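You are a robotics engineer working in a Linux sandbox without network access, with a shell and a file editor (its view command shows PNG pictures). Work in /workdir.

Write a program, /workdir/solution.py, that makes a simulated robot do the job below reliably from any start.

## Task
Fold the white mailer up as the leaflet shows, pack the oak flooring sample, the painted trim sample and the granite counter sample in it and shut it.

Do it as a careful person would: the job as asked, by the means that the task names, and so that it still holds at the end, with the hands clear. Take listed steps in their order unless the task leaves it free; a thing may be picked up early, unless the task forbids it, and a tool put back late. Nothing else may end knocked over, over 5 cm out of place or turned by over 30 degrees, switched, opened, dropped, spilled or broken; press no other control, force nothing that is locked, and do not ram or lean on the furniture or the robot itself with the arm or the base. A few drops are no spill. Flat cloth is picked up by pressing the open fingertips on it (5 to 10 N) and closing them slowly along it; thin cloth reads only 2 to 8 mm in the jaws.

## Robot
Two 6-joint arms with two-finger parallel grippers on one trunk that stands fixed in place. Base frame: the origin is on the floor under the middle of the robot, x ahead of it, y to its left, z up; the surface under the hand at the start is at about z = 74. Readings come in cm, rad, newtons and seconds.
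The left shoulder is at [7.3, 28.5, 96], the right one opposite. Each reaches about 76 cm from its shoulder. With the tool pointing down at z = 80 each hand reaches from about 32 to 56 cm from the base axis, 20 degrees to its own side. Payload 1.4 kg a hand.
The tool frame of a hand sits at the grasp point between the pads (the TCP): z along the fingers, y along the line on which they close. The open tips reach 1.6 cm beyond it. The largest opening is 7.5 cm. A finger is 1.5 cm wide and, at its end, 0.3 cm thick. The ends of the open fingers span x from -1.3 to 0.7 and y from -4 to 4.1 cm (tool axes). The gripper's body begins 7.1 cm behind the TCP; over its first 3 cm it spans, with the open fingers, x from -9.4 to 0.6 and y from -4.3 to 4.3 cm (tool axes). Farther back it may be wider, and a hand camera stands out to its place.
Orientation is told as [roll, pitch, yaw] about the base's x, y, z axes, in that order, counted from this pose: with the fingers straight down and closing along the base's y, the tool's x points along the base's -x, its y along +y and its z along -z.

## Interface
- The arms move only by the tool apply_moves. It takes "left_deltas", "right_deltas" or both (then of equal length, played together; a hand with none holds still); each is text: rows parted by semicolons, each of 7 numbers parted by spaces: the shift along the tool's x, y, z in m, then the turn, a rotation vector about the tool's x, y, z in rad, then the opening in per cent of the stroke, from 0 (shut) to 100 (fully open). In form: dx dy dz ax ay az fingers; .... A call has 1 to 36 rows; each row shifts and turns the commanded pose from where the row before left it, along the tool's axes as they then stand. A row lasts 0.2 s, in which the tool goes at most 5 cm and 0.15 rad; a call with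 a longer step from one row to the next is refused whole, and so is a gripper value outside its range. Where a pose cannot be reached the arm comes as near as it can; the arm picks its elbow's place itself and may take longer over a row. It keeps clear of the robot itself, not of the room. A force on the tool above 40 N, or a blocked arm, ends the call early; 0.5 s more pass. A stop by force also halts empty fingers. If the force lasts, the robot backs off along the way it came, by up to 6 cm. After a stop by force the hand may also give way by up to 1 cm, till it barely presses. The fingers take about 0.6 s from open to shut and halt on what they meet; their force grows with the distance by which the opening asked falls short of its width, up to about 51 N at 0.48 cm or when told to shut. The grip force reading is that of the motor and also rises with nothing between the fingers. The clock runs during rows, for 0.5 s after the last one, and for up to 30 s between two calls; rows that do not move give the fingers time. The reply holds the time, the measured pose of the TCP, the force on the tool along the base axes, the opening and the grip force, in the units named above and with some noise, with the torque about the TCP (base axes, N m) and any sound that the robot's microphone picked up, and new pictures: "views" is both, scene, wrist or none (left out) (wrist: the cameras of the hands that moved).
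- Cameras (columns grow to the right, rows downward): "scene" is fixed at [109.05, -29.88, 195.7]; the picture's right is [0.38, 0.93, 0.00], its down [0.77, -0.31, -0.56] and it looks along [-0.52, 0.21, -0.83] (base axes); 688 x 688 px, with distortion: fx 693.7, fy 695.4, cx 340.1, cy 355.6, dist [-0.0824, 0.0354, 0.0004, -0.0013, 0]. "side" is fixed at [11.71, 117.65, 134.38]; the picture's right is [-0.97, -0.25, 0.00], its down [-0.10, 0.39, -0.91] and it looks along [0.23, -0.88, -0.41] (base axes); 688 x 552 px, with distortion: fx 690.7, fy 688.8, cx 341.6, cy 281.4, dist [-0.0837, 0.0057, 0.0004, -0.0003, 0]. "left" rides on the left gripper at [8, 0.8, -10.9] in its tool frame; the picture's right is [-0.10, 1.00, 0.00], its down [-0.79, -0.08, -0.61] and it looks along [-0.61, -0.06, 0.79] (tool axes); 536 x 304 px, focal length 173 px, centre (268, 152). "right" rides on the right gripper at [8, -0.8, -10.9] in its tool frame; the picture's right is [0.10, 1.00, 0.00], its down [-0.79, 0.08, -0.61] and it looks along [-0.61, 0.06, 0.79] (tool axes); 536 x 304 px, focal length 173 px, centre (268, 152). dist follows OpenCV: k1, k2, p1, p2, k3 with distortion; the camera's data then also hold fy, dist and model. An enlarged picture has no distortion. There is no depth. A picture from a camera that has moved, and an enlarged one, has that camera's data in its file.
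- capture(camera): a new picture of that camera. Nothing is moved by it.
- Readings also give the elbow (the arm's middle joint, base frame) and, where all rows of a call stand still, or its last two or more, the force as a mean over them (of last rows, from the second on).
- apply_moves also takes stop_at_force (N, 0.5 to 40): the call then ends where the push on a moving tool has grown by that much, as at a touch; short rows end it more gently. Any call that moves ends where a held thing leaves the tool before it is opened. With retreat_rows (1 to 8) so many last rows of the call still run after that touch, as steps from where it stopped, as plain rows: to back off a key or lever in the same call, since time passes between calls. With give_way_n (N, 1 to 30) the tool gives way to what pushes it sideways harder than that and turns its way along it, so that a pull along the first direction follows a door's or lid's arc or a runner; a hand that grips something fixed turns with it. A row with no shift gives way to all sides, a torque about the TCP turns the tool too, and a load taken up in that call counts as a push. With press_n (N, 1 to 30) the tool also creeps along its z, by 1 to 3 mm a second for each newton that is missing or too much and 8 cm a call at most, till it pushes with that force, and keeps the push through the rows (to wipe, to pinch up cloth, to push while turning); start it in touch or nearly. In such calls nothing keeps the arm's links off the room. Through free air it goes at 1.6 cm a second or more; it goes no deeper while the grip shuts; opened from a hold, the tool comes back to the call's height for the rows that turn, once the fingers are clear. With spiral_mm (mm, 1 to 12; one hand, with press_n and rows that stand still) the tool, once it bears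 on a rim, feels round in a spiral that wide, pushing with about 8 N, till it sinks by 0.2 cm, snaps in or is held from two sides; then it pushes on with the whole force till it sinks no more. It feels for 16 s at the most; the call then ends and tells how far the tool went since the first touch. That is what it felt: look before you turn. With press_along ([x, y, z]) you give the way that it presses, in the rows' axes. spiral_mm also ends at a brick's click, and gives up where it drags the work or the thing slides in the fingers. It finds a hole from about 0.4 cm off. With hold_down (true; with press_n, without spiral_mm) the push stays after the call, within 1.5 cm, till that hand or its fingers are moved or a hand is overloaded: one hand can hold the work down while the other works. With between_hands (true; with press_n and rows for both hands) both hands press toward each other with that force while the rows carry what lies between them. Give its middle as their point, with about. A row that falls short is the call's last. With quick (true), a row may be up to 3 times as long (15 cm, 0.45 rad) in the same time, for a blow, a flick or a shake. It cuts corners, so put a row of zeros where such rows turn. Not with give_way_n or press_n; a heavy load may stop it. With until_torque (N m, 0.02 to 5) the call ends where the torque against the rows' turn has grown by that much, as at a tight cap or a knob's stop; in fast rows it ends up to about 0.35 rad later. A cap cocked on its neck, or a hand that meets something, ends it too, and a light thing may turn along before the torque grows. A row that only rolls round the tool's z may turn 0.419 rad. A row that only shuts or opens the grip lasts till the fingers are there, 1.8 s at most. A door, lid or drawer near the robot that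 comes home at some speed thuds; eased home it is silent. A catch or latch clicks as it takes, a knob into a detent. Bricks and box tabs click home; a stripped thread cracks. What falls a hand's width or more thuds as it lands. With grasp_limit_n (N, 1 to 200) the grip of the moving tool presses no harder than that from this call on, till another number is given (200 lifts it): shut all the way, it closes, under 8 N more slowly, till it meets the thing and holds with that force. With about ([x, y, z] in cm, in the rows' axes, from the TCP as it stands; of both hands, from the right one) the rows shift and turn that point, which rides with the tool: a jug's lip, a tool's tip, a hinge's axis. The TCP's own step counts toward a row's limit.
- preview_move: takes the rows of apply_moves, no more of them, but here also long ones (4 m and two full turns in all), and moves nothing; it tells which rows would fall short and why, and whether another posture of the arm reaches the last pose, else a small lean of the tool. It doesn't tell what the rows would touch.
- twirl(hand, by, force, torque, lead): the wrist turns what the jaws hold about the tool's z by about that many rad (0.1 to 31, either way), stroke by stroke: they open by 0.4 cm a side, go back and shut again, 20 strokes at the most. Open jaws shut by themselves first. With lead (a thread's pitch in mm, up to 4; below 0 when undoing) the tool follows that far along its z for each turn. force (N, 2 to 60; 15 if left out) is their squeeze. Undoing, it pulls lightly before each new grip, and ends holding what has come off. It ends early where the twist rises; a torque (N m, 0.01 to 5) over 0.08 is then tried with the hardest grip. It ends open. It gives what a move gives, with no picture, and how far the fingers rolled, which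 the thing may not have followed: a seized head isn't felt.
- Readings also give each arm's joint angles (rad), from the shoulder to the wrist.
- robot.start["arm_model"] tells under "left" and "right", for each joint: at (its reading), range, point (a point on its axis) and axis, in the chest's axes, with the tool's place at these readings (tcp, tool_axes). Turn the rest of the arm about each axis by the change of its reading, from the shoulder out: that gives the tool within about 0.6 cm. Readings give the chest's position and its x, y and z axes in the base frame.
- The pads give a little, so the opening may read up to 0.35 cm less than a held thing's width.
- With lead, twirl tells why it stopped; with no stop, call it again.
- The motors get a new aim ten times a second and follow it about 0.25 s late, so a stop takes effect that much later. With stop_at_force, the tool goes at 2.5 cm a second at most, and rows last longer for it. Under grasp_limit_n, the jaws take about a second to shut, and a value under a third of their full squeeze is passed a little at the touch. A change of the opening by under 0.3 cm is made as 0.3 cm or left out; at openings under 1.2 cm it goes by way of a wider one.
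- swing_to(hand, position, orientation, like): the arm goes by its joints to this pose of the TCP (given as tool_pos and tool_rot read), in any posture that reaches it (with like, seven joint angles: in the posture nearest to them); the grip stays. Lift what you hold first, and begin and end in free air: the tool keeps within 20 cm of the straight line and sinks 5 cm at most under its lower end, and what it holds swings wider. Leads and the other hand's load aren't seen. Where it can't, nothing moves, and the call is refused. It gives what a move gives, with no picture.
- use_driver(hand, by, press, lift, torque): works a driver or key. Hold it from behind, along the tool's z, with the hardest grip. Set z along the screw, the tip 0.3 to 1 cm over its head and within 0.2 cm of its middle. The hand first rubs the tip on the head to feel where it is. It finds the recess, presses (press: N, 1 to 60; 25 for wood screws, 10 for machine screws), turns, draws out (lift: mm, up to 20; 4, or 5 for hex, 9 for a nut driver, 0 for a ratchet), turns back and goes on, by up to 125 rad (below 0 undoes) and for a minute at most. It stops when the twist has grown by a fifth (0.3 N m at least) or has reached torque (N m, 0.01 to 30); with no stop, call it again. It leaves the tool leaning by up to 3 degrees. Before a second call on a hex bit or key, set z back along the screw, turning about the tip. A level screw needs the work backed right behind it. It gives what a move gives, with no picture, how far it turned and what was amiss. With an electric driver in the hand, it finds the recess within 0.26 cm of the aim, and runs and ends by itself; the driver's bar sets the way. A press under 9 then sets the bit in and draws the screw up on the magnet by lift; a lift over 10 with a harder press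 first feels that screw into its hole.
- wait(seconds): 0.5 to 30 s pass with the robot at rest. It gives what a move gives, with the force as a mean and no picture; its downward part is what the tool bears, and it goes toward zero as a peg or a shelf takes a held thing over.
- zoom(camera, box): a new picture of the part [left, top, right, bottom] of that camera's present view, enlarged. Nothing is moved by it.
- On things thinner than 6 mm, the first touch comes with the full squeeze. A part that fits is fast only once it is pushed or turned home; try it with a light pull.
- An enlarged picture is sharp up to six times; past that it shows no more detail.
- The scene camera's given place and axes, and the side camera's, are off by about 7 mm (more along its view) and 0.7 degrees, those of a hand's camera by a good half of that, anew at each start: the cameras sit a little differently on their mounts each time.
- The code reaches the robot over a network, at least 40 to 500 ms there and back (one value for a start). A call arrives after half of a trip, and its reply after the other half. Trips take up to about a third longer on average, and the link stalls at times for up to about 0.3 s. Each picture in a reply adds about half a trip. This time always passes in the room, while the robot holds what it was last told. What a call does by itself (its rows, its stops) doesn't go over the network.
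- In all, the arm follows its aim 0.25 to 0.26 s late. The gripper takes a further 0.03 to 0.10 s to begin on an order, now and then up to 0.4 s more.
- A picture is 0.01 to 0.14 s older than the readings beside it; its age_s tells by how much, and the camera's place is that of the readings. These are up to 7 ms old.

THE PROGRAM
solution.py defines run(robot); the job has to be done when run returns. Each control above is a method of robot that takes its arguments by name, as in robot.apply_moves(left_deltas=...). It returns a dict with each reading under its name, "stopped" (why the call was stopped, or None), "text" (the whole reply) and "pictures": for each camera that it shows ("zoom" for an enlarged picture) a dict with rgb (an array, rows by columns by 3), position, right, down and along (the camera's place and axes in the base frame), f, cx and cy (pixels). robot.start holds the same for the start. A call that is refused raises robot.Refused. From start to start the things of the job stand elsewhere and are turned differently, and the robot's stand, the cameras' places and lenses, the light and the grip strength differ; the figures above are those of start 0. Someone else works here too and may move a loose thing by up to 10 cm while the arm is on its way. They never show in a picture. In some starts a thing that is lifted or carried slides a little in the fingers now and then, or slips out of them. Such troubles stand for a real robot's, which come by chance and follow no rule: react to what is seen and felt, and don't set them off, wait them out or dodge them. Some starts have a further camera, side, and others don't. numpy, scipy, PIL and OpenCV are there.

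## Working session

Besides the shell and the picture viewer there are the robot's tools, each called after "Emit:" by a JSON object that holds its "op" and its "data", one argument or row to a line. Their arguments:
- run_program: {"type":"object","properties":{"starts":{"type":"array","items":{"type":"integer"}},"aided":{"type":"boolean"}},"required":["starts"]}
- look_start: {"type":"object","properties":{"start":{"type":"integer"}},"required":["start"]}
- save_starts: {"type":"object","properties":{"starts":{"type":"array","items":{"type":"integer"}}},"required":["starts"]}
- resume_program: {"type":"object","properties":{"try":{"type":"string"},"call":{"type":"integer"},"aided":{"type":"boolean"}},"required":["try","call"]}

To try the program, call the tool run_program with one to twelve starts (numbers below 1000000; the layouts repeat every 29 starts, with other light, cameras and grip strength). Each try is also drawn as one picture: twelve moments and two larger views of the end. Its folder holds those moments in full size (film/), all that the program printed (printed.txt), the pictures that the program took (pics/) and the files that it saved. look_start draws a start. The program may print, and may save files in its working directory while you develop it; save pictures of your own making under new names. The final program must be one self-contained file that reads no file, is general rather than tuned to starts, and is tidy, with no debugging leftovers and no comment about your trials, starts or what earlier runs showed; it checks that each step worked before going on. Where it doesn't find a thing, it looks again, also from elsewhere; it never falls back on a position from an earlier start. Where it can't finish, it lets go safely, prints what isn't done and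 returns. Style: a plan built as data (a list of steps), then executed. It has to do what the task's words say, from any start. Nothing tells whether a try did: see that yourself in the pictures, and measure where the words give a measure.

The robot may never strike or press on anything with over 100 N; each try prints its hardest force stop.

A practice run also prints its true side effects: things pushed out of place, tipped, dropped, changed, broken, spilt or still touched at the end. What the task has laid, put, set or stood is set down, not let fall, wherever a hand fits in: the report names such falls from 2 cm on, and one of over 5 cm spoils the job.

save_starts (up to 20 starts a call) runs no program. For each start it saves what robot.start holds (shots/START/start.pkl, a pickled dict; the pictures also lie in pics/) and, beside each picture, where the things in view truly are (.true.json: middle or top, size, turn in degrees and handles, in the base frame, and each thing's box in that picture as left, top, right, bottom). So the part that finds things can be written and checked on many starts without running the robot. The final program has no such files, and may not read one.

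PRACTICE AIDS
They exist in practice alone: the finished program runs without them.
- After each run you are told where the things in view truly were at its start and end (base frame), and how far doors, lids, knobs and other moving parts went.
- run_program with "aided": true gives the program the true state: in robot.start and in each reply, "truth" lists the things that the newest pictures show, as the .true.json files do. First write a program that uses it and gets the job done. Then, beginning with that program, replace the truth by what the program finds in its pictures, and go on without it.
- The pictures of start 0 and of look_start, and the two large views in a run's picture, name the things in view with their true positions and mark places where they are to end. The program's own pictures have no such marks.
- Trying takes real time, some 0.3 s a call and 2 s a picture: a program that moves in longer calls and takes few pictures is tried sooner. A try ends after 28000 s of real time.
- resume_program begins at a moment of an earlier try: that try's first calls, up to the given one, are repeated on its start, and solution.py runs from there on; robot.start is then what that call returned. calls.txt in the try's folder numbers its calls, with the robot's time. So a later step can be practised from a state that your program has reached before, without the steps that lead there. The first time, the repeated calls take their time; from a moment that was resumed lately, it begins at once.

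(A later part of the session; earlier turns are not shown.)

```bash
cd /workdir; ls; ls dev dev/src; wc -l dev/src/*
```

```text
__pycache__
bak
dev
geo0.py
pics
rect0.py
runs
shots
solution.py
start0
dev:
A.txt
B.txt
C.txt
a.py
b.py
base.py
blank.py
build.sh
c.py
calib.py
calls.py
cl.py
coll.py
coll2.py
coll3.py
coll4.py
coll5.py
coll6.py
d1.py
dr.py
e.py
edges.py
exp
fithand.py
fitk.py
hp.py
hs.py
kin.py
l14.py
lay.py
lg.sh
lv.py
mont.py
oh.py
pk.py
pre.py
r1.py
rectall.py
rectbase.py
rest.py
resume.py
rho.py
sag.py
sag2.py
seat.py
sim.py
src
st
static.py
t.py
top.py
v.py
vlib.py
w.py

dev/src:
10_model.py
20_arm.py
25_view.py
30_eyes.py
40_hands.py
45_samples.py
50_steps.py
60_plan.py
  124 dev/src/10_model.py
  200 dev/src/20_arm.py
  224 dev/src/25_view.py
  274 dev/src/30_eyes.py
  211 dev/src/40_hands.py
  233 dev/src/45_samples.py
  461 dev/src/50_steps.py
   47 dev/src/60_plan.py
 1774 total
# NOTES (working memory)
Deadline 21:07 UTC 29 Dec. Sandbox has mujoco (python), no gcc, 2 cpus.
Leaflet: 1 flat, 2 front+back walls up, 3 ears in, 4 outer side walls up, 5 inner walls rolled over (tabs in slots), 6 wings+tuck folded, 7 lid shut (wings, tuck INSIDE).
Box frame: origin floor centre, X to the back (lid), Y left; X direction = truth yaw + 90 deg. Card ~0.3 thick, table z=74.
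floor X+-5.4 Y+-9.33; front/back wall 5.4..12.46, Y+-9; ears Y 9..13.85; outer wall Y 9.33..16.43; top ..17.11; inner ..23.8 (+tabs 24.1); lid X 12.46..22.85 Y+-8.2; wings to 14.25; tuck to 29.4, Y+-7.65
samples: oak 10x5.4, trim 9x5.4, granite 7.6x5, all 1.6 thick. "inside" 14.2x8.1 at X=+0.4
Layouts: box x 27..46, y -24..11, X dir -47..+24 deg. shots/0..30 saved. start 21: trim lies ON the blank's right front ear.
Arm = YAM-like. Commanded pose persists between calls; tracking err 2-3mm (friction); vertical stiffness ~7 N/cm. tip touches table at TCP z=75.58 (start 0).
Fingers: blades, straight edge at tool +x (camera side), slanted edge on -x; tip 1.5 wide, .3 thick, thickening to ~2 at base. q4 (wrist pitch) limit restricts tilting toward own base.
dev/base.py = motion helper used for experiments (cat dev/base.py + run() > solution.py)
REAL SIM IS SLOW: ~8 s real per sim s + ~4.5 min overhead per run. log to log.txt not print (reply echoes prints). dev/last.sh shows log+montage (pics/m.png)
Friction-lift of flat flap edge w/ fingertip works up to ~20deg w/ 4-8N preload (lateral arm stiffness ~2.7N/cm, deadband .5cm), then slips; crease elastic at <=8deg, k~0.8 Ncm/deg per 10.5cm. Holding with 12N slid at ~9N push.
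Starts in one run_program call run IN PARALLEL (>=4). Reply costs ~1.5k tokens per start. dev/lg.sh RUN shows log; dev/mont.py RUN 'pattern' cols width -> pics/m.png
Friction lift WORKS with open jaws, INNER pad face of outer finger, tool tilt 10deg toward flap, N=7.5N radial + 2.5N tangential, hold hand ~22N (ear to 83deg, inner wall to 68). Outer face of closed fingers slipped at 22deg.
Crease set: 83->40, 68->33, 22->8.5, 6->0.4; peak moment at ~15deg then softens. When a row is 'out of reach' the commanded pose resets (must resync).
Run 009: ear set: 70->33,118->59,154->78,172->92 (1s), 172 held +5s ->103 (CREEP). inner wall 154/top 26 -> 82/10 (inner yields first, top little). Over-bend by pushing with closed tip along arc r=3.6..5 works.
Single-point hold: blank PIVOTS if push line misses the hold point (start 24).
data: runs/009_start3/prev.pkl (previews), runs/009_start10/pics.pkl (hand cam pics), runs/009_*/log.pkl (cmd vs readings)
```

```bash
cd /workdir/dev; cat src/10_model.py src/20_arm.py
```

```text
"""Folds the white mailer, packs the three samples in it and shuts it.

Lengths are in cm, forces in N. The mailer's frame has its origin on the table under the middle
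of its floor, X toward the lid and Y to the left. Moves are written for the left side and
mirrored for the right one.
"""
import re
from collections import namedtuple

import cv2
import numpy as np
from scipy.spatial.transform import Rotation

X, Y, Z = np.eye(3)
LEFT, RIGHT = 1, -1
SIDES = (LEFT, RIGHT)
NAME = {LEFT: "left", RIGHT: "right"}
TABLE = 74.0
CARD = 0.3


class Trouble(Exception):
    """A step did not come out as it should."""


def require(condition, otherwise):
    if not condition:
        raise Trouble(otherwise)


def sided(side, name):
    """A panel's full name: the side's own where there is one on each side."""
    return name if name in PANELS else NAME[side] + " " + name


def vec(*parts):
    return np.array(parts, float)


def unit(v):
    return v / np.linalg.norm(v)


def cos(degrees):
    return np.cos(np.radians(degrees))


def sin(degrees):
    return np.sin(np.radians(degrees))


def cross(a, b):
    return np.array([a[1] * b[2] - a[2] * b[1], a[2] * b[0] - a[0] * b[2], a[0] * b[1] - a[1] * b[0]])


def rotation(vector):
    return cv2.Rodrigues(np.asarray(vector, float))[0]


def rotvec(matrix):
    return Rotation.from_matrix(matrix).as_rotvec()


def about(axis, degrees):
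    return rotation(np.radians(degrees) * axis)


def wrapped(degrees, period=360):
    return (degrees + period / 2) % period - period / 2


# ---------------------------------------------------------------- the blank

Panel = namedtuple("Panel", "parent hinge axis outline")


def cut_blank():
    """The flat blank's panels, parents first; a positive angle about `axis` folds a panel up."""
    def both_halves(half):
        return half + [(x, -y) for x, y in half[::-1]]

    panels = {
        "floor": (None, (0, 0), Z, both_halves([(-5.4, 9.33), (5.4, 9.33)])),
        "front wall": ("floor", (-5.4, 0), Y,
                       both_halves([(-11.3, 0.4), (-11.7, 0.9), (-12.46, 1.15), (-12.46, 9), (-5.4, 9)])),
        "back wall": ("floor", (5.4, 0), -Y, both_halves([(5.4, 9), (12.46, 9)])),
        "lid": ("back wall", (12.46, 0), -Y, both_halves([(12.46, 8.2), (22.85, 8.2)])),
        "tuck": ("lid", (22.85, 0), -Y,
                 both_halves([(22.85, 7.65), (27.5, 7.65), (28.45, 7.4), (29.15, 6.7), (29.4, 5.75)])),
    }
    ear = [(5.75, 9), (12.2, 9), (12.15, 11.5), (10.7, 13.85), (6.1, 13.85), (5.75, 13.5)]
    wing = [(12.85, 8.2), (22.3, 8.2), (20.2, 14.25), (17.3, 14.2), (15.5, 13), (14, 11.5), (13, 9.5)]
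    inner = [(5.15, 17.11), (4.85, 23.8), (3.7, 23.8), (3.6, 24.15), (2, 24.15), (1.9, 23.8)]
    for side in SIDES:
        own = NAME[side] + " "
        for name, parent, outline in (
                ("front ear", "front wall", [(-x, y) for x, y in ear]),
                ("back ear", "back wall", ear),
                ("outer wall", "floor", [(-5.55, 9.33), (5.55, 9.33), (5.55, 16.43), (-5.55, 16.43)]),
                ("wall top", own + "outer wall", [(-5.2, 16.43), (5.2, 16.43), (5.2, 17.11), (-5.2, 17.11)]),
                ("inner wall", own + "wall top", inner + [(-x, y) for x, y in inner[::-1]]),
                ("wing", "lid", wing)):
            panels[own + name] = (parent, (0, side * outline[0][1]), side * X, [(x, side * y) for x, y in outline])
    return {name: Panel(parent, vec(*hinge, CARD / 2), axis, np.array([(x, y, CARD / 2) for x, y in outline]))
            for name, (parent, hinge, axis, outline) in panels.items()}


PANELS = cut_blank()
PARTS = list(PANELS)
CREASES = PARTS[1:]
SLOTS = [np.array([(along * x, side * y, CARD / 2) for x, y in ((1.72, 8.33), (4, 8.33), (4, 8.78), (1.72, 8.78))])
         for along in SIDES for side in SIDES]


def panel_frames(place, angles):
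    """The turns and shifts that take each panel from the flat blank to the base, given the creases' angles."""
    frames = {"floor": (about(Z, place[2]), vec(*place[:2], TABLE))}
    for name, angle in zip(CREASES, angles):
        panel = PANELS[name]
        turn, (parent_turn, parent_shift) = about(panel.axis, angle), frames[panel.parent]
        frames[name] = (parent_turn @ turn, parent_turn @ (panel.hinge - turn @ panel.hinge) + parent_shift)
    return [np.array(column) for column in zip(*frames.values())]


# ---------------------------------------------------------------- the arms

DOWN = np.diag([-1.0, 1.0, -1.0])
FINGERTIP = vec(0, 0, 1.6)
FULL_GAP = 7.5

Key = namedtuple("Key", "position turn gap push pace lever", defaults=[FINGERTIP])
Key.__doc__ = "A TCP pose, the jaws' gap, the force to exert, the cm per row on the way and the tool's point that exerts it."


class Arm:
    """Kinematics and joint springs of one arm, and what it was last told."""

    UPPER, FORE, KINK, WRIST, TOOL = 26.4, 25.224, 0.2402, 7.41, vec(4.43, 0, 16.61)
    LOW = vec(-2.58, -1.535, 0.035, -1.535, -1.535, -2.059)
    HIGH = vec(2.58, 2.059, 3.054, 1.535, 1.535, 2.059)
    STIFFNESS = vec(7000, 6900, 6300, 1570, 1280, 1120)
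    FRICTION = vec(22, 50, 46, 10, 9, 5)

    def __init__(self, side, reply):
        self.side, self.name, self.base = side, NAME[side], vec(6, 30 * side, 96)
        self.offset = np.zeros(6)
        self.trim = np.zeros(6)
        self.lead = np.zeros(6)
        self.adrift = False
        self.read(reply)
        self.take_over(self.gap)
        if np.linalg.norm(rotvec(self.told[1] @ DOWN)) < 0.04:
            self.told = (self.told[0], DOWN)

    def read(self, reply):
        self.reading = (np.array(reply[self.name + "_tool_pos"], float),
                        Rotation.from_euler("xyz", reply[self.name + "_tool_rot"]).as_matrix() @ DOWN)
        self.joints = self.solve(*self.reading)[0]
        self.gap = reply[self.name + "_gripper_width"]
        self.force = np.array(reply[self.name + "_force"], float)

    @property
    def loaded(self):
        """Whether the jaws are shut on something as wide as a sample."""
        return bool(self.key.gap < 1 and self.gap > 4)

    def take_over(self, gap):
        """Goes on from where the arm stands."""
        self.told = self.reading
        self.key = Key(*self.pose(), gap, np.zeros(3), 3)
        self.aim = self.joints + self.offset

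    def fall_back(self, before, after, lack):
        """Goes on from a row that ended so many cm short."""
        (position, turn), self.key, self.aim = after
        step = position - before[0][0]
        self.told, self.adrift = (position - step * min(1, lack / (np.linalg.norm(step) + 1e-9)), turn), True

    def pose(self):
        return self.chain(self.joints + self.offset)[:2]

    def chain(self, q):
        """The TCP's position and turn, and a point on each joint's axis with that axis."""
        out = vec(np.cos(q[0]), np.sin(q[0]), 0)
        across = vec(-out[1], out[0], 0)

        def ray(angle):
            return np.sin(angle) * out + np.cos(angle) * Z

        shoulder = self.base + 2 * out
        elbow = shoulder + self.UPPER * ray(q[1])
        pitch = elbow + self.FORE * ray(q[1] + q[2] - self.KINK)
        link, yaw_axis = ray(q[1:4].sum()), ray(q[1:4].sum() + np.pi / 2)
        wrist = pitch + self.WRIST * link
        z = np.cos(q[4]) * link + np.sin(q[4]) * cross(yaw_axis, link)
        x = np.cos(q[5]) * yaw_axis + np.sin(q[5]) * cross(z, yaw_axis)
        turn = np.column_stack([x, cross(z, x), z])
        return (wrist + turn @ self.TOOL, turn, np.array([self.base, shoulder, elbow, pitch, wrist, wrist]),
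                np.array([Z, across, across, across, yaw_axis, z]))

    def solve(self, position, turn):
        """The joint angles of a pose, and by how many rad they keep off the nearest limit."""
        wrist, z = position - turn @ self.TOOL - self.base, turn[:, 2]
        swing = np.arctan2(wrist[1], wrist[0])
        out = vec(np.cos(swing), np.sin(swing), 0)
        yaw = -np.arcsin(np.clip(z @ vec(-out[1], out[0], 0), -1, 1))
        dip = np.arctan2(z @ out, z[2]) % (2 * np.pi)
        yaw_axis = np.cos(dip) * out - np.sin(dip) * Z
        roll = np.arctan2(turn[:, 0] @ cross(z, yaw_axis), turn[:, 0] @ yaw_axis)
        far, high = wrist @ out - 2 - self.WRIST * np.sin(dip), wrist[2] - self.WRIST * np.cos(dip)
        span = np.hypot(far, high)
        bend = np.arccos(np.clip((span ** 2 - self.UPPER ** 2 - self.FORE ** 2) / (2 * self.UPPER * self.FORE), -1, 1))
        lift = np.arctan2(far, high) - np.arctan2(self.FORE * np.sin(bend), self.UPPER + self.FORE * np.cos(bend))
        q = vec(swing, lift, bend + self.KINK, dip - lift - bend - self.KINK, yaw, roll)
        return q, min((q - self.LOW).min(), (self.HIGH - q).min(), (self.UPPER + self.FORE - span) / 10)

    def torques(self, q, key):
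        position, turn, points, axes = self.chain(q)
        return np.cross(axes, position + turn @ key.lever - points) @ key.push

    def row(self, key):
        """The row that brings the true hand to the key, allowing for soft joints and their friction."""
        q = self.solve(key.position, key.turn)[0]
        slack = self.FRICTION / self.STIFFNESS
        self.lead = np.clip(self.lead + q - self.aim, -slack, slack)
        order = q - self.offset + self.trim + self.lead + self.torques(q, key) / self.STIFFNESS
        position, turn = self.chain(np.clip(order, self.LOW + 0.01, self.HIGH - 0.01))[:2]
        shift, spin = self.told[1].T @ (position - self.told[0]), rotvec(self.told[1].T @ turn)
        shift, spin = (np.round(v * min(1, most / (np.linalg.norm(v) + 1e-9)), 5)
                       for v, most in ((shift / 100, 0.049), (spin, 0.148)))
        self.told = (self.told[0] + self.told[1] @ shift * 100, self.told[1] @ rotation(spin))
        self.key, self.aim = key, q
        return " ".join("%.5f" % v for v in (*shift, *spin)) + " %.1f" % min(100, 100 * key.gap / FULL_GAP)

    def between(self, keys):
        """One key for each row on straight lines through the keys."""
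        rows, last = [], self.key
        for key in keys:
            spin = rotvec(last.turn.T @ key.turn)
            count = int(max(1, *np.ceil([np.linalg.norm(key.position - last.position) / key.pace - 1e-6,
                                         np.linalg.norm(spin) / 0.13, np.linalg.norm(key.push - last.push) / 6,
                                         abs(key.gap - last.gap) / 2.6])))
            for share in np.arange(1, count + 1) / count:
                position, gap, push = (a + (b - a) * share for a, b in (
                    (last.position, key.position), (last.gap, key.gap), (last.push, key.push)))
                rows.append(key._replace(position=position, turn=last.turn @ rotation(spin * share), gap=gap, push=push))
            last = key
        return rows

    def swing(self, start, end):
        """Keys from one pose to another by the joints."""
        a, b = self.solve(start.position, start.turn)[0], self.solve(end.position, end.turn)[0]
        coarse = [self.chain(q)[:2] for q in np.linspace(a, b, 9)]
        count = int(1 + 8 * max(max(np.linalg.norm(p - q) / 4.2, np.linalg.norm(rotvec(r.T @ s)) / 0.125)
                                for (p, r), (q, s) in zip(coarse, coarse[1:])))
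        return [Key(*self.chain(a + (b - a) * share)[:2], start.gap + (end.gap - start.gap) * share, end.push, 4.5)
                for share in np.arange(1, count + 1) / count]


class Rig:
    """Plays keys on the two arms."""

    def __init__(self, robot):
        self.robot, self.reply, self.clicks = robot, robot.start, 0
        self.arms = {side: Arm(side, robot.start) for side in SIDES}

    def take(self, reply):
        self.reply = reply
        self.clicks += (reply.get("heard") or "").count("click")
        for arm in self.arms.values():
            arm.read(reply)
        return reply

    def move(self, paths, carrying=False, **options):
        """Plays a list of keys on each of the given sides, together.

        Card that gives way in the jaws ends a call like a lost load; unless a load is carried, the move goes on.
        """
        rows = {side: self.arms[side].between(keys) for side, keys in paths.items()}
        count = max(map(len, rows.values()))
        rows = {side: keys + keys[-1:] * (count - len(keys)) for side, keys in rows.items()}
        for first in range(0, count, 36):
            deltas, trail = {}, {}
            for side, keys in rows.items():
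                arm = self.arms[side]
                trail[side], texts = [(arm.told, arm.key, arm.aim)], []
                for key in keys[first:first + 36]:
                    texts.append(arm.row(key))
                    trail[side].append((arm.told, arm.key, arm.aim))
                deltas[NAME[side] + "_deltas"] = ";".join(texts)
            reply = self.take(self.robot.apply_moves(**deltas, **options))
            if reply["stopped"]:
                for side, arm in self.arms.items():
                    arm.told, arm.adrift = arm.reading, True
                    if side in rows:
                        arm.take_over(arm.key.gap)
                given = re.search(r"row (\d+).*held thing left", reply["stopped"])
                if carrying or not given:
                    raise Trouble(reply["stopped"])
                done = min(first + int(given[1]), count - 1)
                rest = {side: [arm.key] for side, arm in self.arms.items() if arm.key.push.any()}
                for side, keys in rows.items():
                    self.arms[side].key, rest[side] = keys[done], keys[done:]
                return self.move(rest, count == 1, **options)
            short = re.findall(r"(left|right) hand out of reach.*?row (\d+).*?short by ([\d.]+) cm", reply["text"])
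            if short:
                row = min(int(number) for _, number, _ in short)
                for side in rows:
                    lack = sum(float(cm) for name, _, cm in short if name == NAME[side])
                    self.arms[side].fall_back(trail[side][row - 1], trail[side][row], lack)
                raise Trouble("the %s hand fell short" % short[0][0])

    def settle(self, side):
        """In free air, takes up what the arm lacks to its key. After a stop, it is the last order that is in doubt."""
        arm = self.arms[side]
        if arm.adrift:
            arm.told, arm.adrift = arm.chain(arm.joints + arm.trim + arm.lead)[:2], False
        elif arm.aim[2] > 0.75:
            arm.trim = np.clip(arm.trim + 0.4 * (arm.aim - arm.joints - arm.offset), -0.05, 0.05)

    def wait(self, seconds):
        self.take(self.robot.wait(seconds=seconds))
```

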